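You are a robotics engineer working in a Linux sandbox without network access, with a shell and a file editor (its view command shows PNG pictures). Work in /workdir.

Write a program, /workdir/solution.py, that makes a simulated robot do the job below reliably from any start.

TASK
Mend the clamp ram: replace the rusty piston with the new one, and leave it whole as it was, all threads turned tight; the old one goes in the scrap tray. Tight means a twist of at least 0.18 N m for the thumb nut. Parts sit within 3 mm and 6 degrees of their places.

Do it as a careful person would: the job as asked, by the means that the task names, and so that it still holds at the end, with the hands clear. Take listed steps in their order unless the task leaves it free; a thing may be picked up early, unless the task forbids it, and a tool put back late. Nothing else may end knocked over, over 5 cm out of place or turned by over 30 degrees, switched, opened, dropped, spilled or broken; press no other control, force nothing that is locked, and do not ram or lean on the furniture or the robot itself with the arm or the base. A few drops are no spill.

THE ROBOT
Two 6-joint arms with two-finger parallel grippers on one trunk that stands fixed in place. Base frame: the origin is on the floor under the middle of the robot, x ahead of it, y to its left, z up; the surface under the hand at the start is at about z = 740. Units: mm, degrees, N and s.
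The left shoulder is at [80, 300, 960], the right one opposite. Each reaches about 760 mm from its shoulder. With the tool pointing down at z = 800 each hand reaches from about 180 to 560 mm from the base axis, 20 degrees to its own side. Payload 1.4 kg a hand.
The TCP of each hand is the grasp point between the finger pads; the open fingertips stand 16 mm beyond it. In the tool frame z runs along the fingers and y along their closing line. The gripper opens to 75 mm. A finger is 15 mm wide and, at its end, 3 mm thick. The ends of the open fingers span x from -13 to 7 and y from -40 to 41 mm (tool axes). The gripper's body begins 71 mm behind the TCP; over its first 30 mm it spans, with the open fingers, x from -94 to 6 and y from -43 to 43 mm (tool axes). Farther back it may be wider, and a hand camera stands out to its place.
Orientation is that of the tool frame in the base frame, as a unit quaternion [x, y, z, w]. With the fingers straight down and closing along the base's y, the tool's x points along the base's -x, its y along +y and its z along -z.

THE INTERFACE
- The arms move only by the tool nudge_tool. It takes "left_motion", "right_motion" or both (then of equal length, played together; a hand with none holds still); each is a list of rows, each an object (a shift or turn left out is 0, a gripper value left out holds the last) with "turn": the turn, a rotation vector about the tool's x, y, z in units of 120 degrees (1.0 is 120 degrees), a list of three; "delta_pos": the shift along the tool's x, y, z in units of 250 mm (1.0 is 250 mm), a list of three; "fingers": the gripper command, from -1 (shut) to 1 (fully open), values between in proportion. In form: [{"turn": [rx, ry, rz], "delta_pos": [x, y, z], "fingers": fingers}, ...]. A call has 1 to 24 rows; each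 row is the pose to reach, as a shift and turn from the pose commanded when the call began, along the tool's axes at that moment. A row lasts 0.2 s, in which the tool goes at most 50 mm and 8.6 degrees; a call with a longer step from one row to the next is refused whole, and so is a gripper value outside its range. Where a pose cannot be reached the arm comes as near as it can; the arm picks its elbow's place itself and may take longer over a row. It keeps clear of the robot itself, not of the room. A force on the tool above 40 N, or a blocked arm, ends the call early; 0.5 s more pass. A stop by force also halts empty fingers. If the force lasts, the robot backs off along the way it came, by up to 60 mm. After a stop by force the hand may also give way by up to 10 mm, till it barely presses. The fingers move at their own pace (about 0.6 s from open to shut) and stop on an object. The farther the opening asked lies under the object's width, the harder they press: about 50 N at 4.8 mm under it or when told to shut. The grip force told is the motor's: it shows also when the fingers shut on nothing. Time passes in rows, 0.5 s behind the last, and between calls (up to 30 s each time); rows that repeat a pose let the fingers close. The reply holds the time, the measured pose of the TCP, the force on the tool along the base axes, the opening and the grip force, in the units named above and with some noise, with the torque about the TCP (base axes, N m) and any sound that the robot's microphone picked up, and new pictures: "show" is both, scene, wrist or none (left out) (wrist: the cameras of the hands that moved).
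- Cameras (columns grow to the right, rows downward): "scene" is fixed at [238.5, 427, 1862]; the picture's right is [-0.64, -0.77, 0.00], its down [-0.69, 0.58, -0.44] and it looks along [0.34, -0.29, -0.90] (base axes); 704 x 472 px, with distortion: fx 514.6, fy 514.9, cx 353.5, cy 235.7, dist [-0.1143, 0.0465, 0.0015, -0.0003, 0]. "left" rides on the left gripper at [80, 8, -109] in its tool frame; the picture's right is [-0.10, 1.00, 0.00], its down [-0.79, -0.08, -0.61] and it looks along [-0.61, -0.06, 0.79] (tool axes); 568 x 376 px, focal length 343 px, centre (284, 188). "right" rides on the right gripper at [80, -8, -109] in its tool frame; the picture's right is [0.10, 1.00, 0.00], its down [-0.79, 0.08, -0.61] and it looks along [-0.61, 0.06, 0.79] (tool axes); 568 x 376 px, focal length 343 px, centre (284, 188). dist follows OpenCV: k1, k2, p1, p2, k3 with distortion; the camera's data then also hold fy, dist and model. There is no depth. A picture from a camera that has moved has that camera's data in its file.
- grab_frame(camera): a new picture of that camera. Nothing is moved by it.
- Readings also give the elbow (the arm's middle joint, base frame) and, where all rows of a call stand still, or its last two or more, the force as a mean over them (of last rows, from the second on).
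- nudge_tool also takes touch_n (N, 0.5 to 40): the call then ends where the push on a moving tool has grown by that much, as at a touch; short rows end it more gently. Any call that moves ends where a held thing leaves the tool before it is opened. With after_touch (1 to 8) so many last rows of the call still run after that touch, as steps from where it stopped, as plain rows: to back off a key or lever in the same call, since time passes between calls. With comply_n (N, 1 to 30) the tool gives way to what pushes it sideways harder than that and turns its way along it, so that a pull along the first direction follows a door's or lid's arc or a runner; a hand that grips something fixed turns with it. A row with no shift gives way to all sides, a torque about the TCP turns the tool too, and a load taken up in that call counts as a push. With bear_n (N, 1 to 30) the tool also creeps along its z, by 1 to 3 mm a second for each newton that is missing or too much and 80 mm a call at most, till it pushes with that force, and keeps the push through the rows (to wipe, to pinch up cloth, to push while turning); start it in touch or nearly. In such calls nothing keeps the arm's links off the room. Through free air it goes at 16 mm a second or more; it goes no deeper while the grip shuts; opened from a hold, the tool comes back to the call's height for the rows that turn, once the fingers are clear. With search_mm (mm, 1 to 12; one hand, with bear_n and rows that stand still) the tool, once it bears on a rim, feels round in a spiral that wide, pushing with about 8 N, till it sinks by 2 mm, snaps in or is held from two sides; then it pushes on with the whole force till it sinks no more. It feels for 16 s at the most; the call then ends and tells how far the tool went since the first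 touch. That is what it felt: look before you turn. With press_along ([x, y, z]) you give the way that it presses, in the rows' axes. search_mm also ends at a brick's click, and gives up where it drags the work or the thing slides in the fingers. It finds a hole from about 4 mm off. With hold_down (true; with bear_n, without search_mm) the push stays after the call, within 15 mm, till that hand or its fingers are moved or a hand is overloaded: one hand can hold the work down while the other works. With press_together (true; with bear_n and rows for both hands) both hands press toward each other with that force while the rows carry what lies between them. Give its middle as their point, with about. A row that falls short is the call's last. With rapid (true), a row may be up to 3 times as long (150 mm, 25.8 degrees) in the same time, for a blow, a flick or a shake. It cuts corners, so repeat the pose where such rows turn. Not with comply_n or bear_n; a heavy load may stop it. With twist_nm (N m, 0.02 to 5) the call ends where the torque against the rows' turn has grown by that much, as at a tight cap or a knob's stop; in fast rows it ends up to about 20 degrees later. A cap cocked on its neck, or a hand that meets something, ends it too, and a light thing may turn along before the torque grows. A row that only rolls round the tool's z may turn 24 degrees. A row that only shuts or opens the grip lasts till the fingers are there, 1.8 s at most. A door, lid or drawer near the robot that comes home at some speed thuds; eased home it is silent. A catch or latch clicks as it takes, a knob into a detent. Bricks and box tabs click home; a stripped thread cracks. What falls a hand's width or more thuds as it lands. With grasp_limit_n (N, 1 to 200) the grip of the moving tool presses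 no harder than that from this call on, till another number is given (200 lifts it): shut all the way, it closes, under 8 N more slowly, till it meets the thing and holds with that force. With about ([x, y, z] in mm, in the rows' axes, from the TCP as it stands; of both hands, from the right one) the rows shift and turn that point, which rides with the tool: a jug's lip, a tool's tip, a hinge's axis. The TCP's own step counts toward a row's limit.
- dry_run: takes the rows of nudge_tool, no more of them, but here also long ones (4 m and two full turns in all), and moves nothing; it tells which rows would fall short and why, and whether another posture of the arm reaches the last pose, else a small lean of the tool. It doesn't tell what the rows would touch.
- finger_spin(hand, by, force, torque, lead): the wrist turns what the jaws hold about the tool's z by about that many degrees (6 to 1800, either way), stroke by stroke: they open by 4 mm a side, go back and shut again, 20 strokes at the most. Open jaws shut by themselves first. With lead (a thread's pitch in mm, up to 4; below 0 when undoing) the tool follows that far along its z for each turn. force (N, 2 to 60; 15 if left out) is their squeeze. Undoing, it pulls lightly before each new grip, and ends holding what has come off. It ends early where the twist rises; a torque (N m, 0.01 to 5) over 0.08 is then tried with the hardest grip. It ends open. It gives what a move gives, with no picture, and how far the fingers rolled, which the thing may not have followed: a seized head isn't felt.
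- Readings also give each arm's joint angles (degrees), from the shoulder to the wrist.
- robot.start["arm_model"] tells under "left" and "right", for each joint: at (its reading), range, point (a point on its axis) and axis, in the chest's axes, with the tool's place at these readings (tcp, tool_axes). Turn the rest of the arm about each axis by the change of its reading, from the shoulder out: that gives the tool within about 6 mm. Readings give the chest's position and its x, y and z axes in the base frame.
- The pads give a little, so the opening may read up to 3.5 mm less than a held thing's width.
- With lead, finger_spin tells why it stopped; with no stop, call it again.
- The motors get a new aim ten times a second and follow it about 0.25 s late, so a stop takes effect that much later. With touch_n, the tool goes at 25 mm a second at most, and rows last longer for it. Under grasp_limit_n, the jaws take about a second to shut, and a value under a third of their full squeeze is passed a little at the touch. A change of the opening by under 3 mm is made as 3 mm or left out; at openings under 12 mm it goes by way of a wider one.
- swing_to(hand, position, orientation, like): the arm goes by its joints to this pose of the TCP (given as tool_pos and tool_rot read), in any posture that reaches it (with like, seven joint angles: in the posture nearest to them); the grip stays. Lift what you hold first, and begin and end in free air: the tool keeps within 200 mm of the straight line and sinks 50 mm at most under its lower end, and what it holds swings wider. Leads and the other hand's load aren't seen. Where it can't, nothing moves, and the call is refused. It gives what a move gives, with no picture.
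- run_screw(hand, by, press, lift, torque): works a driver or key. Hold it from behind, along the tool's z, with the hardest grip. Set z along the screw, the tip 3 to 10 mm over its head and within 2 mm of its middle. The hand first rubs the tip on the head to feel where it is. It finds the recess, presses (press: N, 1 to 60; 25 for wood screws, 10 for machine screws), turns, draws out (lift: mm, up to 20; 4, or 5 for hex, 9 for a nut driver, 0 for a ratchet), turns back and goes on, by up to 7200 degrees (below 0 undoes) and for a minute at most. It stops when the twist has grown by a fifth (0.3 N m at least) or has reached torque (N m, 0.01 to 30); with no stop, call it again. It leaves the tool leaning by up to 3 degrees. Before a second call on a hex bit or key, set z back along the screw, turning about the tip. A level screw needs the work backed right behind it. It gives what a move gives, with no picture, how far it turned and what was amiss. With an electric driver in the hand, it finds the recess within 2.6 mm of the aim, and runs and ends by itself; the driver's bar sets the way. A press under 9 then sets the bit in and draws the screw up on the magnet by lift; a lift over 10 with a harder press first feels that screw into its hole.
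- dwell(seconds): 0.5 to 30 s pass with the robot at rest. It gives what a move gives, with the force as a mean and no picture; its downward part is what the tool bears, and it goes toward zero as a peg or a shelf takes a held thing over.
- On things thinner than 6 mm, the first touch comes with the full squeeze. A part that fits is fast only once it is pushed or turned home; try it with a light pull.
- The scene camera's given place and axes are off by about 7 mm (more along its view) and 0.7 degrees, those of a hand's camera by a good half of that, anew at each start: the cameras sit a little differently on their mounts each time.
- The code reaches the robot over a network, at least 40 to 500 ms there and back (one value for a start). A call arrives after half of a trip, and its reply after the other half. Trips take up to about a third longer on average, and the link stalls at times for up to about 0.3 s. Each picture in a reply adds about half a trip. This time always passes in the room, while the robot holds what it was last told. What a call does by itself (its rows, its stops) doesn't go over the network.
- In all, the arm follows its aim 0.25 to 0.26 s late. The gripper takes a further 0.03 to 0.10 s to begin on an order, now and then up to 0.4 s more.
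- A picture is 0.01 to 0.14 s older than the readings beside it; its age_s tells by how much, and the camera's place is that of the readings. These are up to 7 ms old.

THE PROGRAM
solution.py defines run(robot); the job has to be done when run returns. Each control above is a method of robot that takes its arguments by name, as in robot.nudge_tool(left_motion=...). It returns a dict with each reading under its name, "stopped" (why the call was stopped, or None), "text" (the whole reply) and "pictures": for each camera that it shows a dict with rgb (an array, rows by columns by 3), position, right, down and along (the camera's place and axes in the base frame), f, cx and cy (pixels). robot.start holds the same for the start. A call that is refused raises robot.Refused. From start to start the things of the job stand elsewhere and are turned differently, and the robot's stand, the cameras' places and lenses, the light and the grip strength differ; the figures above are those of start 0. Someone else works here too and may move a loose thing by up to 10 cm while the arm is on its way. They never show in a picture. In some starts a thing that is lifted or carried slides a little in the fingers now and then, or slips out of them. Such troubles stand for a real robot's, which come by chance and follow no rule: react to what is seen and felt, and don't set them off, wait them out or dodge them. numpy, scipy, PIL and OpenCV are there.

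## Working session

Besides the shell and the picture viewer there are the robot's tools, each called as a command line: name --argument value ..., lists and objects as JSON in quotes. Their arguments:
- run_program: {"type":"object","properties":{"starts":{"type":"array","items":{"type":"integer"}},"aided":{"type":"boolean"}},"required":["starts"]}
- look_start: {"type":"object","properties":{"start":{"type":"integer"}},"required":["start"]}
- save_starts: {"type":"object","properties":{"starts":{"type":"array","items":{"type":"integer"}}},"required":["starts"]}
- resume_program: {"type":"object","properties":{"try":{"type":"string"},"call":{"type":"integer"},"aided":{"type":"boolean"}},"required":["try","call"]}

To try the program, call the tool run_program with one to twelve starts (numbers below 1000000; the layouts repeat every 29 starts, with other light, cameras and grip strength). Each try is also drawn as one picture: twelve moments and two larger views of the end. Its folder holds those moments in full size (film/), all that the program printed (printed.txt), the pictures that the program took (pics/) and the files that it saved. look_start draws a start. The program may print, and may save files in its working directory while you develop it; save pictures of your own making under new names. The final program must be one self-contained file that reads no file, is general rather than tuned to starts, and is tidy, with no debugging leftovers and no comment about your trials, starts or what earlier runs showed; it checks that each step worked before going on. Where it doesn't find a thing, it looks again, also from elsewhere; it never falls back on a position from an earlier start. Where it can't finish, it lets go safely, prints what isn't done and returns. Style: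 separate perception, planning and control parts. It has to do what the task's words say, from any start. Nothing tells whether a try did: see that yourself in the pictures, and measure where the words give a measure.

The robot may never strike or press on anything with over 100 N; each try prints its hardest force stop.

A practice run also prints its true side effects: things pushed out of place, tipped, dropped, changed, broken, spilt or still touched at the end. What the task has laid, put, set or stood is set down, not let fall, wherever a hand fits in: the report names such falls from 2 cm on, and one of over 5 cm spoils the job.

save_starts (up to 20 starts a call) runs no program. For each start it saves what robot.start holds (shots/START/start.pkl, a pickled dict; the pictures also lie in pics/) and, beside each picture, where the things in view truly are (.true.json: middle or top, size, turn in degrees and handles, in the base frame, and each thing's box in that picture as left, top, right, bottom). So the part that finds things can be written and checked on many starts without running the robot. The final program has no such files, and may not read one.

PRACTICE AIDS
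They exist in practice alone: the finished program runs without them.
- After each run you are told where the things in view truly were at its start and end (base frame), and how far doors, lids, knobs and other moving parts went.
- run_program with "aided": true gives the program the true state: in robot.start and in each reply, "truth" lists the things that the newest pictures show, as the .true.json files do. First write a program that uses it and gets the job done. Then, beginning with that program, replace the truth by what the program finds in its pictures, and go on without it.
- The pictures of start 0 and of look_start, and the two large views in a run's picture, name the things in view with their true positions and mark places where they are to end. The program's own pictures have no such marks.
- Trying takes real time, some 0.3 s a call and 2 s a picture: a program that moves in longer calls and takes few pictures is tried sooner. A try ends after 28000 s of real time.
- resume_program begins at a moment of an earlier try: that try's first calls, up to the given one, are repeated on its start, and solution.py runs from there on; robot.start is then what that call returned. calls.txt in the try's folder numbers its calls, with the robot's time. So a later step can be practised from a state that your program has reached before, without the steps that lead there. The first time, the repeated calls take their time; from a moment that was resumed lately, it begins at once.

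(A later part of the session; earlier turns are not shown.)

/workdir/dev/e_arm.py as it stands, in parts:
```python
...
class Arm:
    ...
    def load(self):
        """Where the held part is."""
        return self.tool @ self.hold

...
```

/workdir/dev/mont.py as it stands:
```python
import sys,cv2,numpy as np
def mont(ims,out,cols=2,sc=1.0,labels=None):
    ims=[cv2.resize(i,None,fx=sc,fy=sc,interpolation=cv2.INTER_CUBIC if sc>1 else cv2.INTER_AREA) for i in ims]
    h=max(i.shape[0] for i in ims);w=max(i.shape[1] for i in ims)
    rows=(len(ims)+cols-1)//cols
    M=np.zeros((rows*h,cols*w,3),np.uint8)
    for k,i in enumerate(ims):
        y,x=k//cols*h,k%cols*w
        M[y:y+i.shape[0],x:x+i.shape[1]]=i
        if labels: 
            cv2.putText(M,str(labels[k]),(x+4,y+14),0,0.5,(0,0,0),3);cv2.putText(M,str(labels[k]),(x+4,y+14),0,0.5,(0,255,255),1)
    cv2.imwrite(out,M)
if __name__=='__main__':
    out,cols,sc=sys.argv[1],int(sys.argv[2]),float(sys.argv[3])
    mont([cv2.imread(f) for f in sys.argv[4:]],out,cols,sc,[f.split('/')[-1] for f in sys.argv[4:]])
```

```bash
cd /workdir; for s in 29 34 42 38; do echo == $s; grep -nE "DONE|Setback|PICK|MISFIT" runs/024_start$s/printed.txt | cut -c1-130 | awk '{k=$0; sub(/^[0-9]+:/,"",k); if(k!=p) print; p=k}' | head -42; done
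```

```text
== 29
23:DONE find the ram 32.6 22.3
27:DONE find the scrap tray 37.1 22.3
93:DONE find the new piston 47.3 22.3
95:PICK rubber pad left -30.0 16.0 tilt 0.0
134:DONE take off the rubber pad 80.1 22.3
173:PICK left thumb nut left 90.0 0.0 tilt 0.0
215:DONE take off the left thumb nut 202.7 22.3
229:Setback: the fingers met something
354:Setback: the left arm was stopped (stopped in row 10 (left hand): the force on the tool passed its limit at 40 N (the readings
== 34
23:DONE find the ram 33.5 22.6
27:DONE find the scrap tray 38.3 22.6
103:DONE find the new piston 48.8 22.6
105:PICK rubber pad left -30.0 0.0 tilt 0.0
146:DONE take off the rubber pad 82.8 22.6
181:PICK left thumb nut left -90.0 0.0 tilt 0.0
221:DONE take off the left thumb nut 197.1 22.6
256:PICK right thumb nut left -45.0 0.0 tilt 0.0
300:DONE take off the right thumb nut 314.0 22.6
302:PICK ram head left -90.0 0.0 tilt 0.0
344:DONE take off the ram head 351.2 22.6
347:PICK rusty piston right 60.0 24.0 tilt 0.0
392:Setback: the rusty piston met something
418:Setback: the rusty piston is not seen standing in the tray
424:DONE put the rusty piston in the scrap tray 355.6 405.9
427:PICK new piston left 0.0 0.0 tilt 0.0
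504:Setback: the new piston is not seen in its place
1109:PICK new piston right 0.39 38.0 tilt 80.0
1118:Setback: the new piston is not where it was
1914:Setback: no hand can get at the new piston
== 42
23:DONE find the ram 30.7 20.2
27:DONE find the scrap tray 35.4 20.2
134:DONE find the new piston 45.9 20.2
137:PICK rubber pad right 45.0 16.0 tilt 0.0
184:DONE take off the rubber pad 59.9 88.1
222:PICK left thumb nut left -60.0 16.0 tilt 0.0
264:DONE take off the left thumb nut 204.7 93.0
302:PICK right thumb nut right 60.0 16.0 tilt 0.0
324:Setback: the right thumb nut slipped out of the fingers
441:DONE take off the right thumb nut 210.9 322.9
443:PICK ram head right 90.0 24.0 tilt 0.0
477:Setback: the right arm was stopped (stopped in row 8 (right hand): the arm was blocked; the commanded pose is now the measured
496:Setback: the ram head met something
542:DONE take off the ram head 210.9 401.5
544:PICK rusty piston right 45.0 24.0 tilt 0.0
577:Setback: the ram was not found
578:PICK rusty piston right -60.0 60.0 tilt 0.0
584:Setback: the right arm was stopped (stopped in row 3 (right hand): the arm was blocked; the commanded pose is now the measured
587:PICK rusty piston right -60.0 60.0 tilt 0.0
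615:Setback: the ram had moved
618:PICK rusty piston right 30.0 24.0 tilt 0.0
662:Setback: the rusty piston is not seen standing in the tray
667:DONE put the rusty piston in the scrap tray 544.5 579.4
670:PICK new piston left -14.98 32.0 tilt 0.0
767:DONE fit the new piston 626.9 607.1
769:Setback: no hand can get at the ram head
== 38
23:DONE find the ram 33.8 23.1
27:DONE find the scrap tray 38.3 23.1
106:DONE find the new piston 49.9 23.1
108:PICK rubber pad left -15.0 16.0 tilt 0.0
157:DONE take off the rubber pad 87.0 23.1
190:PICK left thumb nut left -255.0 0.0 tilt 0.0
233:DONE take off the left thumb nut 220.8 23.1
276:PICK right thumb nut left -75.0 16.0 tilt 0.0
319:DONE take off the right thumb nut 349.0 23.1
321:PICK ram head left -90.0 40.0 tilt 0.0
384:DONE take off the ram head 393.1 23.1
387:PICK rusty piston right 45.0 50.0 tilt 0.0
437:DONE put the rusty piston in the scrap tray 398.7 440.8
440:PICK new piston left 15.01 32.0 tilt 0.0
514:MISFIT new piston 66.0
638:Setback: the new piston did not go in
640:PICK new piston left -29.75 16.0 tilt 0.0
726:DONE fit the new piston 626.2 596.1
729:PICK ram head left 30.39 32.0 tilt 0.0
867:DONE fit the ram head 699.3 662.2
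870:PICK left thumb nut left 15.56 0.0 tilt 0.0
929:MISFIT left thumb nut 16.2
1066:Setback: the left thumb nut did not go in
1068:PICK left thumb nut left 15.02 0.0 tilt 0.0
1123:MISFIT left thumb nut 16.2
1225:Setback: the left thumb nut is not seen in its place
1653:PICK left thumb nut left -25.59 38.0 tilt 90.0
1790:PICK left thumb nut left 15.0 0.0 tilt 0.0
1847:MISFIT left thumb nut 16.2
1980:Setback: the left thumb nut did not go in
1982:PICK left thumb nut left 15.01 0.0 tilt 0.0
2045:MISFIT left thumb nut 16.2
2174:Setback: the left thumb nut did not go in
2176:PICK left thumb nut left 15.06 0.0 tilt 0.0
2231:MISFIT left thumb nut 16.2
2358:Setback: the left thumb nut did not go in
2360:PICK left thumb nut left 15.03 0.0 tilt 0.0
2421:MISFIT left thumb nut 16.2
2531:Setback: the left thumb nut is not seen in its place
3467:Setback: no hand can get at the left thumb nut
```

```bash
cd /workdir; sed -n 134,262p runs/024_start29/printed.txt | cut -c1-170 | grep -v "rapid" | head -110
```

```text
DONE take off the rubber pad 80.1 22.3
CHECKPOINT 13 call 38
[39] 84.7 l nudge 10  39.4 p [ -1.6  45.2 167.8] F [0.8 0.2 1.4] Tz 0.03 w 39.0 0.0  
[40]   fit ram 0.7 395 [0.16 0.12 0.2  0.06 0.06 0.08]
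   sight left [ 0.   -0.34 -0.31  0.03  0.15 -0.2 ]
      settle [-3.01 -0.18 -0.03  0.45  0.32 -0.09]
[41] 86.4 l nudge 1   p [ -8.   47.4 163.5] F [-7.6  2.9 -1.9] Tz 0.05 w 39.0 0.0  
      settle [ 4.13 -0.74  5.17 -0.06 -1.07  0.1 ]
[42] 87.3 l nudge 1   p [ -2.9  46.7 169.5] F [-4.1  2.4 -3.2] Tz -0.02 w 39.0 0.1  
      settle [-0.82 -0.17 -0.91 -0.21  0.06  0.  ]
[43] 89.4 l nudge 7   p [ -1.2  46.1 133.9] F [-1.2  0.3 -0.1] Tz 0.01 w 39.0 0.2  
[44]   fit ram 0.69 437 [0.14 0.11 0.14 0.05 0.05 0.07]
   sight left [ 0.41  0.33 -0.23  0.04  0.09 -0.02]
      settle [-2.59  1.03 -2.16  0.27  0.78  0.19]
[45] 91.0 l nudge 1   p [ -4.   45.9 131.9] F [-5.9  2.1 -0.1] Tz -0.03 w 39.0 0.0  
      settle [-0.18  0.22  0.05 -0.01  0.06  0.24]
PICK left thumb nut left 90.0 0.0 tilt 0.0
[69] 174.5 l nudge 24  47.4 p [-43.3  57.6 187.6] F [ 1.4 -0.1 -0.4] Tz -0.06 w 47.6 0.1  
[70] 178.8 l nudge 18  47.4 p [  0.8  41.5 165.1] F [ 5.2 -1.   1.2] Tz -0.07 w 47.6 0.0  
[71]   fit ram 0.64 131 [0.16 0.28 0.5  0.16 0.17 0.15]
   sight left [-0.26 -1.8   1.72  0.24 -0.89 -0.34]
      settle [-1.09  2.92  0.    0.04  0.41  0.43]
[72] 180.4 l nudge 1   p [ -1.9  43.5 165.8] F [-7.4  2.3 -2.9] Tz -0.03 w 47.6 0.0  
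      settle [ 1.83 -0.48 -0.05 -0.35 -0.43  0.17]
[73] 182.3 l nudge 6   p [  3.1  43.4 141. ] F [-0.4 -0.3  2. ] Tz -0.04 w 47.6 0.0  
[74]   fit ram 0.66 135 [0.11 0.24 0.39 0.17 0.12 0.15]
   sight left [ 0.04 -0.13  0.25  0.28 -0.7   0.48]
      settle [-3.45 -0.51 -2.22 -0.02  0.92 -0.3 ]
[75] 183.7 l nudge 1   p [ -1.4  43.5 138.8] F [-3.2  1.4  0.1] Tz 0.01 w 47.6 0.0  
      settle [ 1.16 -0.8   0.02 -0.03 -0.16 -0.25]
[76] 185.0 l nudge 2  0 p [ -0.1  43.9 138.9] F [ 2.  -1.2  2.3] Tz 0.04 w 23.8 50.2  
[77] 186.7 l nudge 5   p [ -2.2  43.7 149.9] F [-2.7  0.2 -1.5] Tz 0.03 w 23.8 50.2  
   lift lag [-0.78  0.23 -2.93  0.1   0.44  0.01] drift [-2.09  0.43 10.42  0.19  0.74 -0.03]
[78] 187.8 l nudge 2   p [ -0.2  44.  155.2] F [-1.7 -0.7 -1.7] Tz 0.03 w 23.8 50.5  
   lift lag [-0.19  0.58 -3.78  0.15  0.63 -0.03] drift [ 0.03  0.19 16.42  0.09  0.34 -0.05]
[79]   fit ram 0.64 92 [0.2  0.23 0.56 0.16 0.17 0.21]
   sight left [ 0.81 -0.13 -0.67 -0.04  0.3  -1.19]
[79]   fit left thumb nut 0.95 54 [0.58 0.14 0.84 0.68 0.87 1.02]
   hold change [ 0.02  0.27  0.28  0.33 -0.02 -0.  ]
      true left thumb nut [  0.  45. 142.] 165.0 0 mine [  0.4  44.7 142.1] -0.92 0.32
PARK [-10. 230.   0.] 0.0
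[80] 193.7 l nudge 23   p [ -7.5 229.7  55.6] F [ 2.8 -0.1  1.2] Tz 0.03 w 23.8 49.9  
[81]   fit ram 0.77 43 [2.5  2.19 2.78 0.7  0.66 0.62]
[81]   fit left thumb nut 0.81 48 [0.42 0.15 0.62 0.65 0.69 1.04]
   hold change [ 0.09 -0.09 -0.16 -0.06  0.12 -0.  ]
      true left thumb nut [-10. 229.  42.] 76.0 1 mine [ -6.1 228.3  42.6] -90.04 1.08
   ground 0.0
      settle [ -4.02   1.79 -15.7    0.35   1.02   0.  ]
[82] 195.6 l nudge 4   p [-10.8 229.8  40.1] F [-0.9 -0.8  1.4] Tz 0.01 w 23.8 49.7  
      settle [-0.54  0.25 -0.24  0.17 -0.36 -0.05]
[83] 198.3 l nudge 10   p [-10.2 230.2  21.5] F [3.1 0.4 6.3] Tz -0.01 w 23.8 49.4  
   lower [ 1.28  0.36 -0.39 -0.16  0.  ] lag [1.28 0.21 9.6 ]
[84] 199.4 l nudge 2   p [-10.4 230.5  22.2] F [ 3.7 -0.1  1.2] Tz 0.0 w 23.8 49.4  
[85] 200.6 l nudge 2  47.4 p [-11.7 230.3  19.8] F [ 1.   0.2 -0.1] Tz 0.03 w 47.6 0.0  
[86] 202.7 l nudge 7   p [-13.5 230.   59. ] F [ 0.3 -0.2 -2.4] Tz 0.05 w 47.6 0.0  
[87]   fit ram 0.82 49 [2.45 2.2  2.8  0.69 0.62 0.58]
[87]   fit left thumb nut 0.97 93 [ 0.42  0.11  0.79  0.62  0.59 10.  ]
      true left thumb nut [-12. 229.   8.] 76.0 0 mine [ -9.4 230.4   8.7] -89.87 0.0
DONE take off the left thumb nut 202.7 22.3
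CHECKPOINT 12 call 87
[88] 209.6 l nudge 23  39.4 p [ 26.5  72.1 125.8] F [-2.8 14.7  3.2] Tz 0.11 w 38.6 0.0  {'left hand out of reach, approached as far as the arm can': 'row 18 (row 18: joi
[89]   fit ram 0.66 278 [0.12 0.16 0.3  0.08 0.08 0.09]
   sight left [ 3.96  5.24  3.6  -0.14 -1.11  1.32]
      settle [ -30.58 -123.39    0.38  -12.56   -2.76  -12.69]
[90] 214.7 l nudge 15   p [ 11.5  33.9 158.7] F [ 3.4 24.2  5.9] Tz -0.01 w 37.4 0.0  
      settle [-13.55 -78.69 -32.76 -14.69   0.15  -3.09]
[91] 217.9 l nudge 13   p [ -65.2 -171.3  137.8] F [0.6 0.3 0.3] Tz -0.05 w 39.8 0.0  
[92]   fit ram 0.0 0 [4. 4. 4. 1. 1. 1.]
      settle [ 64.61 131.16  -6.55  20.53 -10.27   3.96]
[93] 222.4 l nudge 17   p [-34.  -12.5 143.9] F [-3.5  3.8  1. ] Tz 0.17 w 40.2 1.1  
      settle [ 35.02 -27.86 -11.02  -4.52  -8.76   0.27]
Setback: the fingers met something
[95] 225.8 l nudge 2   p [ 25.1 -43.1 149.3] F [0.4 1.6 1.1] Tz -0.08 w 35.9 0.0  
[96] 233.5 l nudge 24  39.4 p [ 18.4 -21.1 159.6] F [5.7 4.4 5.2] Tz 0.02 w 39.0 0.0  
[97] 234.6 l nudge 2  39.4 p [ 19.2 -27.9 167.1] F [8.8 1.9 3. ] Tz -0.04 w 39.4 0.1  
[98]   fit ram 0.03 8 [1.15 2.35 2.95 0.6  0.94 0.9 ]
[99] 237.8 l nudge 10   p [-114.7   30.3  239.1] F [ 6.2 -1.8  1.8] Tz -0.07 w 39.8 0.0  
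[100]   fit ram 0.75 560 [0.47 0.45 0.29 0.09 0.11 0.11]
   sight left [ -6.11  27.11 -27.67  -4.7   -6.32  -7.62]
[101] 244.0 l nudge 17  39.4 p [-29.1 -26.8 136.8] F [-6.9  4.9  5.6] Tz 0.07 w 39.8 0.2  
      settle [ 27.76 -17.81   0.31  -3.62  -6.38  -1.61]
[102] 245.9 l nudge 6   p [-19.9 -31.3 137.1] F [ 1.6 -0.7  7.1] Tz 0.19 w 39.4 0.0  
      settle [ 17.94 -11.44   1.4   -2.71  -3.81  -0.65]
[103] 247.6 l nudge 5   p [-19.  -32.1 135.4] F [-2.2 -0.3  9.7] Tz 0.21 w 39.4 0.0  
[104]   fit ram 0.64 253 [0.15 0.11 0.16 0.09 0.1  0.13]
   sight left [-7.73  0.48 -6.46 -3.05 -4.55 -4.28]
      settle [21.95 -9.55  2.77 -1.12 -0.58  1.28]
[105] 250.3 l nudge 4   p [ -0.3 -39.3 129.8] F [-3.   0.   5.6] Tz 0.06 w 39.8 0.0  
      settle [-0.89 -2.34  0.52  0.75  2.93 -0.38]
[106] 251.2 l nudge 1   p [ 32.3 -67.4 116.1] F [0.3 0.4 0.9] Tz 0.07 w 39.8 0.1  
      settle [-36.08  26.64  15.48   7.01   8.57   1.28]
Setback: the fingers met something
[108] 254.6 l nudge 2   p [ -8.4 -77.4 122. ] F [ 1.4 -0.2  0.3] Tz -0.03 w 36.7 0.1  
[109] 262.4 l nudge 24  39.4 p [  2.5 -34.9 115.7] F [-4.8  2.9 -4.5] Tz -0.15 w 39.8 0.6  
[110] 264.1 l nudge 5  39.4 p [ -0.6 -44.7 155.1] F [ 6.8 -3.4  2.1] Tz -0.05 w 39.8 0.1  
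[111]   fit ram 0.69 193 [0.18 0.09 0.2  0.09 0.21 0.14]
   sight left [-1.58  2.35 -0.33 -2.34 -2.08 -1.37]
      settle [-4.27 -1.22 -0.07  0.67  0.65  1.56]
[112] 265.6 l nudge 1   p [ -5.4 -41.2 157. ] F [-7.3  6.3 -3. ] Tz -0.0 w 39.8 0.1  
      settle [ 2.96 -2.35 -2.81  0.28 -0.25  0.28]
[113] 266.4 l nudge 1   p [ -2.1 -44.6 159.2] F [-10.7   7.1  -2.6] Tz -0.04 w 39.8 0.0  
      settle [-2.19  1.95 -7.13  1.09  0.83  0.08]
[114] 267.3 l nudge 1   p [ -3.9 -43.2 152. ] F [ 5.2 -2.3  1.7] Tz -0.02 w 39.8 0.0  
      settle [-0.01  1.21  2.83  0.41 -0.08 -0.06]
```

```bash
cd /workdir; sed -n 214,232p runs/024_start29/printed.txt | cut -c1-170
```

```text
      true left thumb nut [-12. 229.   8.] 76.0 0 mine [ -9.4 230.4   8.7] -89.87 0.0
DONE take off the left thumb nut 202.7 22.3
CHECKPOINT 12 call 87
[88] 209.6 l nudge 23  39.4 p [ 26.5  72.1 125.8] F [-2.8 14.7  3.2] Tz 0.11 w 38.6 0.0  {'left hand out of reach, approached as far as the arm can': 'row 18 (row 18: joi
[89]   fit ram 0.66 278 [0.12 0.16 0.3  0.08 0.08 0.09]
   sight left [ 3.96  5.24  3.6  -0.14 -1.11  1.32]
      settle [ -30.58 -123.39    0.38  -12.56   -2.76  -12.69]
[90] 214.7 l nudge 15   p [ 11.5  33.9 158.7] F [ 3.4 24.2  5.9] Tz -0.01 w 37.4 0.0  
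      settle [-13.55 -78.69 -32.76 -14.69   0.15  -3.09]
[91] 217.9 l nudge 13   p [ -65.2 -171.3  137.8] F [0.6 0.3 0.3] Tz -0.05 w 39.8 0.0  
[92]   fit ram 0.0 0 [4. 4. 4. 1. 1. 1.]
      settle [ 64.61 131.16  -6.55  20.53 -10.27   3.96]
[93] 222.4 l nudge 17   p [-34.  -12.5 143.9] F [-3.5  3.8  1. ] Tz 0.17 w 40.2 1.1  
      settle [ 35.02 -27.86 -11.02  -4.52  -8.76   0.27]
[94] 224.7 l nudge 7 {'rapid': True} 36.4 p [ 20.6 -43.6 146.8] F [-8.4  6.5 -1.2] Tz 0.12 w 35.9 0.2  
Setback: the fingers met something
[95] 225.8 l nudge 2   p [ 25.1 -43.1 149.3] F [0.4 1.6 1.1] Tz -0.08 w 35.9 0.0  
[96] 233.5 l nudge 24  39.4 p [ 18.4 -21.1 159.6] F [5.7 4.4 5.2] Tz 0.02 w 39.0 0.0  
[97] 234.6 l nudge 2  39.4 p [ 19.2 -27.9 167.1] F [8.8 1.9 3. ] Tz -0.04 w 39.4 0.1  
```

```bash
cd /workdir; grep -n "^\[88\]" runs/024_start29/printed.txt | cut -c1-900; grep -nE "^ *(87|88|89) " runs/024_start29/calls.txt | cut -c1-900; cd dev; python3 - <<'EOF'
import pickle,numpy as np
np.set_printoptions(suppress=True,linewidth=200,precision=1)
L=pickle.load(open('../runs/024_start29/log.pkl','rb'))
for l in L:
    if l[0] in (69,70,80,86,88,90,91,96,97): print(l[0],l[1],'want',l[2],'q',l[4])
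s=pickle.load(open('../shots/0/start.pkl','rb'));print(np.array(s['arm_model']['left']['range']).T)
EOF
```

```text
217:[88] 209.6 l nudge 23  39.4 p [ 26.5  72.1 125.8] F [-2.8 14.7  3.2] Tz 0.11 w 38.6 0.0  {'left hand out of reach, approached as far as the arm can': 'row 18 (row 18: joint 4 at its end (1 is at the shoulder); short by 11.0 mm and 2.0 degrees)'}
87:87 202.9 s grab_frame
88:88 209.6 s nudge_tool
89:89 209.7 s grab_frame
69 left want [15.2 43.1 55.1 83.1 82.9  9.2] q [15.2 43.2 55.3 82.6 83.1  9.4]
70 left want [ 13.3  39.8  65.3  75.6  89.5 103.8] q [ 13.4  40.   65.3  75.2  89.4 104. ]
80 left want [-5.3 50.7 73.1 57.3 89.8 -3.4] q [-5.3 50.1 73.  56.9 89.6 -3.4]
86 left want [-5.4 50.  71.8 59.2 89.9 -3.4] q [-5.3 50.3 72.3 59.1 90.  -3.4]
88 left want [ 29.   62.4  27.   86.6  86.5 -19.1] q [ 18.5  66.8  25.7  88.4  96.4 -18.9]
90 left want [ 30.   63.4  29.1  85.6  85.4 -18.9] q [ 25.5  63.9  24.7  91.7  99.  -21.8]
91 left want [ 29.7  58.   39.8  75.6  86.1 -19.5] q [ 38.2  60.6  35.9  71.5  64.4 -10.7]
96 left want [ 29.5  64.4  27.   88.   86.3 -19.6] q [ 28.2  64.5  21.3  86.8  91.7 -21.3]
97 left want [ 29.6  61.4  27.   85.5  86.3 -19.5] q [ 28.4  60.5  27.2  82.5  90.2 -20.7]
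[[-148.  -88.    0.    2.  -88.    2. -118.]
 [ 173.  118.    0.  175.   88.  178.  118.]]
```

```bash
cd /workdir; sed -n 372,424p runs/024_start34/printed.txt | cut -c1-170; echo ......; sed -n 490,512p runs/024_start34/printed.txt | cut -c1-170
```

```text
[166]   fit rusty piston 0.81 144 [0.66 0.14 0.72 0.39 0.35 0.88]
   hold change [-0.89 -0.    1.14  0.15 -0.12  0.03]
      true rusty piston [ -1.  -4. 182.] -90.0 1 mine [ -1.   -3.5 183.2] -29.87 0.23
[167] 380.3 r nudge 19   p [  64.2 -260.5  165.1] F [ 0.3  0.3 -0. ] Tz -0.0 w 11.0 52.1  
[168]   fit ram 0.68 42 [2.9  2.94 3.11 0.64 0.65 0.64]
[168]   fit rusty piston 0.6 113 [0.56 0.12 0.62 0.4  0.38 0.89]
[168]   fit rusty piston 0.61 121 [1.11 0.18 1.21 0.39 0.84 0.94]
[168]   fit rusty piston 0.61 122 [1.18 0.19 1.2  0.39 0.84 0.93]
[168]   fit rusty piston 0.42 64 [1.39 0.23 1.37 0.61 1.21 0.85]
[168]   fit rusty piston 0.6 120 [1.12 0.18 1.21 0.38 0.84 0.94]
   hold change [ 0.37  0.09 -0.01  0.03 -0.17 -0.01]
      true rusty piston [  68. -259.  117.] -126.0 1 mine [  69.2 -259.7  119.5] -65.15 0.65
   ground None
      settle [  1.53  -0.51 -33.54  -0.44  -0.47  -0.  ]
[169] 383.0 r nudge 6   p [  68.7 -258.6  140.8] F [2.2 0.1 6.6] Tz 0.03 w 11.0 51.8  
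      settle [-4.24 -3.22 -9.17 -0.31  0.61 -0.06]
[170] 383.9 r nudge 1   p [  69.4 -260.3  140.3] F [1.4 0.4 9.4] Tz 0.02 w 11.0 51.9  
      settle [-4.96 -4.07 -8.33 -0.6   1.13 -0.09]
[171] 387.0 r nudge 12   p [  91.4 -247.3  137.9] F [-2.5 -1.3 19.1] Tz 0.04 w 11.2 52.2  
   lower [40.03 21.13 26.37  3.74 -7.46] lag [25.62 14.27 34.2 ]
Setback: the rusty piston met something
[172] 388.1 r nudge 2   p [  94.4 -246.5  140.2] F [-0.5 -0.   6.6] Tz 0.05 w 11.0 51.8  
[173] 391.3 r nudge 12   p [  60.9 -262.2  156.2] F [-0.6  0.1  0.3] Tz -0.01 w 11.0 52.0  
[174]   fit ram 0.7 44 [2.88 2.86 3.04 0.65 0.65 0.63]
[174]   fit rusty piston 0.14 27 [0.69 0.15 0.7  0.43 0.55 0.92]
[174]   fit rusty piston 0.39 56 [1.17 0.2  1.21 0.56 1.41 0.87]
[174]   fit rusty piston 0.34 49 [2.7  0.2  3.63 0.53 4.8  0.88]
[174]   fit rusty piston 0.45 54 [1.32 0.19 1.25 0.64 3.01 0.81]
[174]   fit rusty piston 0.37 55 [1.19 0.2  1.23 0.55 1.38 0.87]
   hold change [-17.74  -7.96   4.01  -3.05   6.98  -0.05]
      true rusty piston [  49. -267.  113.] -128.0 24 mine [  64.8 -261.5  110.5] -65.09 1.86
   ground None
      settle [  7.31   2.38 -24.58   0.59  -1.76  -0.  ]
[175] 393.8 r nudge 5   p [  65.5 -262.   131. ] F [-0.2 -0.3  0.7] Tz 0.01 w 11.0 51.5  
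      settle [ 1.5   0.78  0.82  0.21 -0.64 -0.09]
[176] 396.3 r nudge 9   p [  65.1 -261.9  112.4] F [0.3 1.1 6.8] Tz -0.04 w 11.0 52.5  
   lower [-0.81 -0.6  -1.3  -0.04  0.15] lag [-0.66 -0.24  8.71]
[177] 397.4 r nudge 2   p [  65.2 -261.8  113. ] F [ 2.3 -0.3  1.5] Tz -0.02 w 11.0 52.0  
[178] 399.5 r nudge 2  33.4 p [  65.4 -262.3  113.1] F [-0.3 -0.3  0. ] Tz -0.04 w 33.0 0.0  
[179] 401.9 r nudge 8   p [  65.7 -261.9  172. ] F [ 0.2  0.1 -1.5] Tz -0.03 w 33.0 0.0  
[180]   fit ram 0.77 48 [2.91 2.94 3.07 0.64 0.65 0.63]
[180]   fit rusty piston 0.1 13 [ 8.82  4.75  2.    0.66  0.69 10.  ]
[180]   fit rusty piston 0.1 12 [ 8.82  4.76  2.    0.67  0.69 10.  ]
[180]   fit rusty piston 0.09 12 [ 8.82  4.74  2.    0.67  0.69 10.  ]
[180]   fit rusty piston 0.09 12 [ 8.83  4.74  2.    0.66  0.69 10.  ]
[180]   fit rusty piston 0.04 5 [ 9.38  3.65  2.    0.7   0.7  10.  ]
Setback: the rusty piston is not seen standing in the tray
[181] 403.6 r nudge 2   p [  65.7 -260.6  173.1] F [-0.2 -0.  -2.6] Tz -0.02 w 33.0 0.0  
[182] 405.9 r nudge 8   p [ -29.9 -304.4  221.6] F [ 0.1 -0.8 -3.3] Tz 0.01 w 33.0 0.0  
[183]   fit ram 0.8 391 [0.72 0.83 1.09 0.19 0.11 0.13]
   sight right [-0.77  2.83  1.66 -0.07  0.1  -0.1 ]
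   rust share 0.17
DONE put the rusty piston in the scrap tray 355.6 405.9
......
[208] 444.7 l nudge 8   p [ -3.8   2.5 177.6] F [-0.9 -0.1  0.4] Tz 0.03 w 11.2 52.3  
   lower [ 0.24  0.32  2.66 -0.28 -0.17] lag [-0.31  0.53  2.63]
[209] 447.0 l nudge 8   p [ -3.4   2.3 155.5] F [ 0.3 -1.   0.3] Tz 0.02 w 11.2 52.0  
   lower [ 0.4  -0.03  2.58 -0.31 -0.07] lag [0.08 0.3  2.56]
[210] 449.3 l nudge 8   p [ -3.2   2.5 142.1] F [ 3.2 -2.6  6.9] Tz -0.02 w 11.2 52.0  
   lower [ 0.71 -0.23  1.22 -0.4  -0.2 ] lag [ 0.28  0.46 11.2 ]
[211] 450.4 l nudge 2   p [ -3.5   3.2 143. ] F [-1.8 -0.1 -0. ] Tz -0.0 w 11.2 52.0  
[212] 451.7 l nudge 2  33.4 p [ -3.9   3.5 141.8] F [ 2.2 -1.2 -0.2] Tz 0.03 w 33.2 0.0  
[213] 454.2 l nudge 9   p [ -4.8   4.1 205.6] F [-0.1 -0.2 -1.8] Tz 0.01 w 33.2 0.0  
[214]   fit ram 0.77 357 [0.6  0.76 0.86 0.16 0.1  0.13]
   sight right [-0.66 -0.7   0.45  0.05 -0.05 -0.1 ]
[214]   fit new piston 0.77 63 [0.67 0.98 1.42 0.91 0.39 1.  ]
   LEVEL new piston -2.12
      true new piston [ 0.  0. 94.] -162.0 0 mine [ 0.  0. 94.] 0.0 0.0
Setback: the new piston is not seen in its place
[215] 456.1 l nudge 2   p [ -4.9   3.5 205.6] F [ 0.3 -1.  -1.5] Tz 0.01 w 33.2 0.0  
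[216] 457.2 r nudge 2   p [   4.7 -188.3  279.2] F [-2.6 -1.3 -2.3] Tz -0.06 w 33.0 0.1  
[217] 461.9 r nudge 20   p [ -25.4 -481.5  263.5] F [1.6 0.8 0.6] Tz 0.06 w 33.0 0.0  
[218] 463.6 l nudge 5   p [-72.2  52.1 267.4] F [ 3.5 -1.9  1.9] Tz 0.08 w 33.2 0.1  
[219]   fit ram 0.67 396 [0.59 0.5  0.56 0.12 0.13 0.12]
   sight left [0.18 0.46 0.77 0.22 0.17 0.08]
[219]   fit new piston 0.78 60 [0.86 0.78 2.03 0.54 0.63 1.  ]
[219]   fit new piston 0.73 58 [0.86 0.79 2.05 0.55 0.63 1.  ]
```

```bash
cd /workdir; grep -n "^tray" runs/024_start*/printed.txt; sed -n 512,532p runs/024_start34/printed.txt | cut -c1-170; echo; sed -n 300,330p runs/024_start42/printed.txt | cut -c1-170;  echo ...; sed -n 443,542p runs/024_start42/printed.txt | cut -c1-190 | grep -v "fit ram "
```

```text
runs/024_start29/printed.txt:26:tray [  80. -332.    0.]
runs/024_start34/printed.txt:26:tray [  70.17 -259.76    0.  ]
runs/024_start38/printed.txt:26:tray [  44. -300.    0.]
runs/024_start42/printed.txt:26:tray [  44. -304.    0.]
[219]   fit new piston 0.73 58 [0.86 0.79 2.05 0.55 0.63 1.  ]
[219]   fit new piston 0.63 59 [0.86 0.76 3.   0.64 0.76 1.  ]
[219]   fit new piston 0.59 60 [0.85 0.76 3.   0.64 0.77 1.  ]
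[219]   fit new piston 0.57 61 [0.85 0.74 3.   0.64 0.77 1.  ]
[219]   fit new piston 0.53 59 [0.84 0.73 3.   0.65 0.78 1.  ]
[219]   fit new piston 0.5 60 [0.84 0.73 3.   0.66 0.79 1.  ]
[219]   fit new piston 0.48 60 [0.83 0.71 3.   0.66 0.79 1.  ]
[219]   fit new piston 0.45 60 [0.82 0.7  3.   0.67 0.8  1.  ]
[219]   fit new piston 0.39 60 [0.8  0.67 2.72 0.67 0.8  1.  ]
[219]   fit new piston 0.5 85 [0.73 0.58 1.4  0.64 0.78 1.  ]
[219]   fit new piston 0.47 84 [0.73 0.59 1.36 0.66 0.79 1.  ]
[219]   fit new piston 0.47 88 [0.72 0.58 1.35 0.66 0.79 1.  ]
[219]   fit new piston 0.35 75 [0.7  0.58 1.55 0.65 0.78 1.  ]
   LEVEL new piston None
[220] 467.4 l nudge 5   p [-82.   57.9 204.6] F [ 5.  -1.1  2.2] Tz -0.02 w 33.2 0.0  
[221]   fit ram 0.75 369 [0.5  0.53 0.39 0.14 0.14 0.12]
   sight left [ 0.11 -1.05  0.22  0.04 -0.01  0.02]
cand 0.17 [  15. -284.    0.]
[221]   fit new piston 0.27 18 [ 1.12  2.59  1.93  0.7   0.7  10.  ]
[221]   fit new piston 0.28 19 [ 1.11  2.58  1.93  0.7   0.7  10.  ]
[221]   fit new piston 0.81 13 [ 1.34  3.18  1.93  0.7   0.68 10.  ]

[118] 292.4 r nudge 14 {'rapid': True} 0 p [  2.1 -47.6 138.2] F [-5.9 -4.1  0.3] Tz -0.01 w 23.8 57.9  
[119] 295.7 r nudge 13 {'rapid': True} 36.4 p [ -0.7 -41.2 138. ] F [2.7 1.4 0.9] Tz 0.04 w 36.6 0.1  
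PICK right thumb nut right 60.0 16.0 tilt 0.0
[120] 301.8 r nudge 24  47.4 p [ -4.5 -45.9 202.9] F [-2.7 -0.5 -2.3] Tz -0.06 w 47.9 0.1  
[121] 303.4 r nudge 5  47.4 p [ -2.6 -47.3 162.7] F [0.1 0.4 0.2] Tz -0.07 w 47.9 0.0  
[122]   fit ram 0.65 285 [0.14 0.21 0.25 0.06 0.07 0.1 ]
   sight right [-0.44  0.45 -0.28  0.1  -0.38  0.44]
      settle [ 0.51 -1.35  0.03  0.41 -0.22 -0.17]
[123] 305.9 r nudge 6   p [ -2.6 -49.3 137.7] F [3.8 4.  2.1] Tz -0.1 w 47.9 0.1  
[124]   fit ram 0.7 324 [0.11 0.19 0.18 0.06 0.06 0.09]
   sight right [-0.05 -0.13  0.17  0.   -0.06 -0.13]
      settle [ 0.14  0.91 -0.32  0.28  0.09 -0.1 ]
[125] 307.7 r nudge 2  0 p [ -3.  -48.9 137.9] F [3.  3.1 0.8] Tz -0.0 w 23.8 57.8  
[126] 309.4 r nudge 5   p [ -3.4 -50.3 149.8] F [-0.4 -0.3 -1.3] Tz 0.0 w 23.8 57.5  
   lift lag [-0.73 -0.92 -1.9  -0.24  0.46  0.19] drift [-0.76 -0.69 12.05 -0.3   0.38 -0.01]
[127] 310.4 r nudge 2   p [ -2.7 -50.3 155.1] F [ 3.7  3.5 -1.2] Tz -0.08 w 23.8 58.0  
   lift lag [-0.44 -1.82 -2.76 -0.3   0.69  0.12] drift [ 0.09 -1.1  17.38 -0.12  0.3  -0.07]
[128]   fit ram 0.65 236 [0.18 0.24 0.32 0.07 0.09 0.1 ]
   sight right [-1.52 -0.28  0.31  0.02 -0.39 -0.03]
[128]   fit right thumb nut 0.91 53 [0.6  0.14 0.84 0.64 0.67 1.  ]
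   hold change [-0.08 -0.1   0.03 -0.27  0.08  0.02]
      true right thumb nut [  0. -46. 142.] 164.0 0 mine [ -0.6 -46.7 142.9] -29.88 0.41
PARK [  70. -150.    0.] 0.0
[129] 313.7 r nudge 15   p [ 33.1 -96.9 175.3] F [ 1.5 -0.1  0.1] Tz -0.02 w 0.0 44.7 stopped in row 6 (right hand): the held thing left the tool; the commanded pose is n
Setback: the right thumb nut slipped out of the fingers
[130] 314.8 r nudge 2   p [ 33.1 -96.9 175.2] F [-1.1 -0.7  0.5] Tz -0.03 w 0.0 44.3  
[131] 316.0 r nudge 2  14.0 p [ 33.  -96.7 175.3] F [ 0.7  0.4 -0.5] Tz 0.0 w 13.9 0.1  
[132] 317.9 r nudge 6   p [ -51.  -138.9  200.3] F [4.7 2.9 0.6] Tz 0.05 w 13.9 0.1  
[133]   fit ram 0.81 489 [0.36 0.35 0.36 0.1  0.08 0.09]
   sight right [ 1.33  0.59 -1.06  0.4  -0.37 -0.05]
cand 0.96 [  42. -137.    0.]
...
PICK ram head right 90.0 24.0 tilt 0.0
[136] 330.8 r nudge 19  71.8 p [ -1.2  -5.1 141.8] F [-3.2 -1.6  0.3] Tz -0.05 w 71.6 0.0  
   sight right [ 1.63 -0.72 -0.66 -0.17 -0.13  0.08]
      settle [-2.21  2.94  0.04  0.4   0.27  0.58]
[138] 332.1 r nudge 1   p [ -0.5  -4.2 141.1] F [-1.8 -0.7 -0.2] Tz -0.03 w 71.6 0.1  
      settle [ 0.47 -0.86  0.55  0.02  0.18  0.05]
[139] 334.0 r nudge 6   p [  0.7  -4.  114.5] F [-0.6  0.4  1.2] Tz -0.05 w 71.6 0.0  
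   sight right [-0.39 -0.11  0.33 -0.33 -0.05  0.15]
      settle [-0.66 -1.03 -4.26  0.06  0.14 -0.18]
[141] 335.3 r nudge 1   p [ -1.9  -4.3 108.6] F [3.1 1.4 1.3] Tz -0.0 w 71.6 0.1  
      settle [ 1.48 -0.21  2.36  0.14 -0.36 -0.05]
[142] 336.1 r nudge 1   p [ -1.6  -6.  109. ] F [-2.6 -1.3 -3. ] Tz -0.04 w 71.6 0.1  
      settle [ 1.54  0.72  2.06  0.4  -0.27 -0.31]
[143] 337.0 r nudge 1   p [ -0.9  -5.4 109.7] F [-1.4 -1.  -1.7] Tz 0.01 w 71.6 0.1  
      settle [ 1.17  0.33  1.49  0.31 -0.2  -0.3 ]
[144] 338.4 r nudge 2  0 p [ -0.7  -5.3 109.6] F [1.5 1.1 0.8] Tz -0.05 w 49.8 57.7  
[145] 340.5 r nudge 7   p [ -1.2  -6.3 127.8] F [ 2.3  1.4 -4.3] Tz 0.01 w 49.8 58.3  
   lift lag [ 0.04 -0.88 -9.82 -0.57  0.28  0.24] drift [-0.64 -0.99 17.64 -0.61  0.45  0.15]
[146] 342.5 r nudge 6   p [ -1.9  -7.1 147.1] F [-1.  -1.9 -5.2] Tz 0.01 w 49.8 57.6  
   lift lag [ -0.92  -2.46 -11.8   -1.3    1.01   0.36] drift [-1.74 -1.56 37.38 -0.89  0.78  0.23]
[147] 344.3 r nudge 6   p [ -0.8  -6.3 171.3] F [ 1.4  1.7 -3.6] Tz -0.05 w 49.8 58.0  
   lift lag [-0.58 -3.16 -8.8  -1.24  0.95  0.05] drift [-0.32 -0.55 61.71 -0.15  0.07 -0.18]
[148] 346.2 r nudge 6   p [ -1.8  -5.5 194.6] F [-3.9 -3.5 -5.2] Tz -0.0 w 49.8 58.6  
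   lift lag [-1.48 -3.24 -6.82 -1.03  0.87 -0.03] drift [-0.91 -0.09 85.78  0.23 -0.13 -0.13]
   sight right [-0.06  0.19  0.22 -0.11 -0.1  -0.25]
   hold change [ 0.15  0.54  0.16  0.47 -0.09 -0.24]
      true ram head [ -1.   0. 186.] -90.0 0 mine [ -0.9  -0.1 186.5] -0.49 0.72
PARK [ 150. -110.    0.] 0.0
[150] 352.8 r nudge 24   p [ 22.2 -23.8 161.4] F [-14.3  15.5  12.8] Tz 0.13 w 49.8 57.7  
[151] 356.1 r nudge 8   p [156.1  -9.2 123.3] F [-4.3 -0.7  0.5] Tz -0.02 w 49.8 57.6 stopped in row 8 (right hand): the arm was blocked; the commanded pose is now the measured {'stops so fa
Setback: the right arm was stopped (stopped in row 8 (right hand): the arm was blocked; the commanded pose is now the measured one)
[152] 357.1 r nudge 2   p [156.9 -10.2 122.9] F [-1.   0.8 -0.9] Tz -0.02 w 49.8 58.5  {'stops so far': 1}
PARK [ 150. -110.    0.] 0.0
[153] 363.4 r nudge 24   p [ 140.9 -124.6   83.4] F [15.5  3.9 -2.2] Tz 0.04 w 49.8 57.7  {'stops so far': 1}
[154] 364.7 r nudge 3   p [ 150.8 -123.9   55.1] F [8.4 3.  4.5] Tz 0.04 w 49.8 57.9  {'stops so far': 1}
   hold change [-2.25 -0.65 -3.51 -0.56  2.42 -0.3 ]
      true ram head [ 156. -121.   49.] -168.0 50 mine [ 157.  -122.3   47.5] -75.69 3.29
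   ground 0.0
      settle [ -7.33  12.85 -19.09   2.83   1.68   0.67]
[156] 367.0 r nudge 5   p [ 149.5 -119.6   54.2] F [-2.8 -2.1  7.3] Tz 0.02 w 49.8 57.9  {'stops so far': 1}
      settle [ -6.26  10.87 -16.94   1.31   1.25   0.9 ]
[157] 370.4 r nudge 14   p [ 167.8 -107.9   48.2] F [-3.  -2.6 13.8] Tz -0.01 w 49.8 58.5  {'stops so far': 1}
   lower [25.42  3.99 29.56  1.35 -6.02] lag [23.4   3.6  38.82]
Setback: the ram head met something
[158] 371.5 r nudge 2   p [ 169.5 -108.    50. ] F [-12.9  -4.4   5.6] Tz -0.09 w 49.8 57.5  {'stops so far': 1}
PARK [ 150. -110.    0.] 0.0
[159] 377.5 r nudge 22   p [ 148.2 -107.6   53.2] F [5.1 2.9 8.1] Tz -0.05 w 49.8 58.4  {'stops so far': 1}
   hold change [ 2.52  0.68 -9.22 -0.19  2.02  0.66]
      true ram head [ 154. -106.   47.] -163.0 49 mine [ 154.1 -106.    44.5] -74.67 0.76
   ground 0.0
      settle [ -4.23  -4.11 -16.12  -0.55   0.51  -0.33]
[161] 379.5 r nudge 4   p [ 147.5 -107.6   51.5] F [-0.4  0.7 10.6] Tz -0.06 w 49.8 57.7  {'stops so far': 1}
      settle [ -3.27  -4.11 -13.41  -0.39   1.48  -0.22]
[162] 380.6 r nudge 2   p [ 147.8 -109.2   49.8] F [-3.4 -0.2 13.1] Tz -0.06 w 49.8 57.5  {'stops so far': 1}
      settle [ -3.71  -3.7  -13.35  -0.39   1.72   0.08]
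[163] 383.8 r nudge 13   p [ 167.8 -101.9   44.8] F [-5.7 -1.5 18.7] Tz -0.16 w 49.8 57.8  {'stops so far': 1}
   lower [25.22 10.75 26.16  1.63 -6.38] lag [23.32  9.63 35.37]
Setback: the ram head met something
[164] 384.9 r nudge 2   p [175.9 -99.5  45.5] F [-9.5 -3.2 10.5] Tz -0.07 w 49.8 58.0  {'stops so far': 1}
PARK [ 150. -110.    0.] 0.0
[165] 391.1 r nudge 23   p [ 148.8 -111.3   51. ] F [ 1.4  0.5 14.4] Tz -0.07 w 49.8 58.4  {'stops so far': 1}
   hold change [ 1.8   0.24 -8.92 -0.44  2.66  0.4 ]
      true ram head [ 156. -111.   46.] -165.0 48 mine [ 155.6 -111.3   42.3] -75.29 0.94
   ground 0.0
      settle [ -5.76   1.22 -13.86  -0.15   0.93   0.29]
[167] 392.7 r nudge 2   p [ 148.3 -109.9   50.1] F [-4.7 -1.5 15.9] Tz -0.04 w 49.8 58.1  {'stops so far': 1}
      settle [ -4.5   -0.89 -12.79  -0.28   1.07   0.31]
[168] 393.8 r nudge 2   p [ 148.7 -110.5   49.6] F [-1.6 -1.  18.6] Tz -0.11 w 49.8 57.2  {'stops so far': 1}
      settle [ -4.58  -1.02 -12.25  -0.18   1.1    0.17]
[169] 397.1 r nudge 13   p [174.7 -98.1  14.9] F [-5.6 -2.2 13.5] Tz -0.18 w 49.8 57.9  {'stops so far': 1}
   lower [32.81 14.29 -3.45  2.95 -7.43] lag [30.28 13.41  5.53]
[170] 398.2 r nudge 2   p [182.2 -94.5  15.2] F [-6.3 -1.3 16.3] Tz -0.11 w 49.8 58.5  {'stops so far': 1}
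[171] 399.4 r nudge 2  71.8 p [180.6 -88.9  14.6] F [-1.9  0.4 15.8] Tz -0.15 w 71.9 0.1  {'stops so far': 1}
[172] 401.5 r nudge 7   p [170.6 -92.7  17.8] F [-4.3 -0.2  4. ] Tz 0.04 w 71.9 0.1  {'stops so far': 1}
      true ram head [192. -94.  10.] -162.0 0 mine [190.6 -94.6   8.4] -72.47 0.0
DONE take off the ram head 210.9 401.5
```

```bash
cd /workdir/dev; python3 - <<'EOF'
import pickle,numpy as np
np.set_printoptions(suppress=True,linewidth=200,precision=1)
L=pickle.load(open('../runs/024_start42/log.pkl','rb'))
for l in L:
    if l[0] in range(144,156): print(l[0],l[1],'want',l[2],'q',l[4],l[7])
EOF
python3 ov.py 024_start42 1.3 2 - 149 155; ls ../runs/024_start42/film
```

```text
144 right want [ 36.6  43.5  71.1  50.9  71.1 -48.5] q [ 36.6  43.4  71.1  50.8  71.1 -48.6] 2
145 right want [ 36.6  42.4  66.5  56.6  71.1 -48.5] q [ 36.6  43.2  67.2  55.7  71.3 -48.8] 7
146 right want [ 36.5  41.5  63.1  60.2  70.9 -48.4] q [ 36.5  43.   63.   60.6  71.3 -48.9] 6
147 right want [ 36.4  40.9  59.5  63.4  70.8 -48.3] q [ 36.3  42.   59.3  64.1  71.1 -48.5] 6
148 right want [ 36.4  41.6  53.5  68.7  70.7 -48.5] q [ 36.3  42.1  53.9  69.2  71.  -48.6] 6
150 right want [21.1 68.6 27.  80.9 92.5  7.7] q [28.4 66.3 19.  87.3 71.  11.9] 24
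151 right want [21.2 63.4 49.3 44.4 92.5  7.8] q [25.3 60.6 43.7 38.  77.9 15.6] 8
152 right want [25.3 60.6 43.7 38.  77.9 15.6] q [25.4 60.6 43.6 38.  78.7 15.1] 2
153 right want [21.2 61.8 41.  54.  92.6  7.8] q [21.1 63.6 40.5 55.6 95.8  7.3] 24
154 right want [21.3 63.3 49.3 44.3 92.6  7.8] q [20.9 62.8 49.  44.5 95.7  6.9] 3
00_0s.png
01_26s.png
02_72s.png
03_100s.png
04_127s.png
05_185s.png
06_238s.png
07_335s.png
08_421s.png
09_499s.png
10_663s.png
11_733s.png
```

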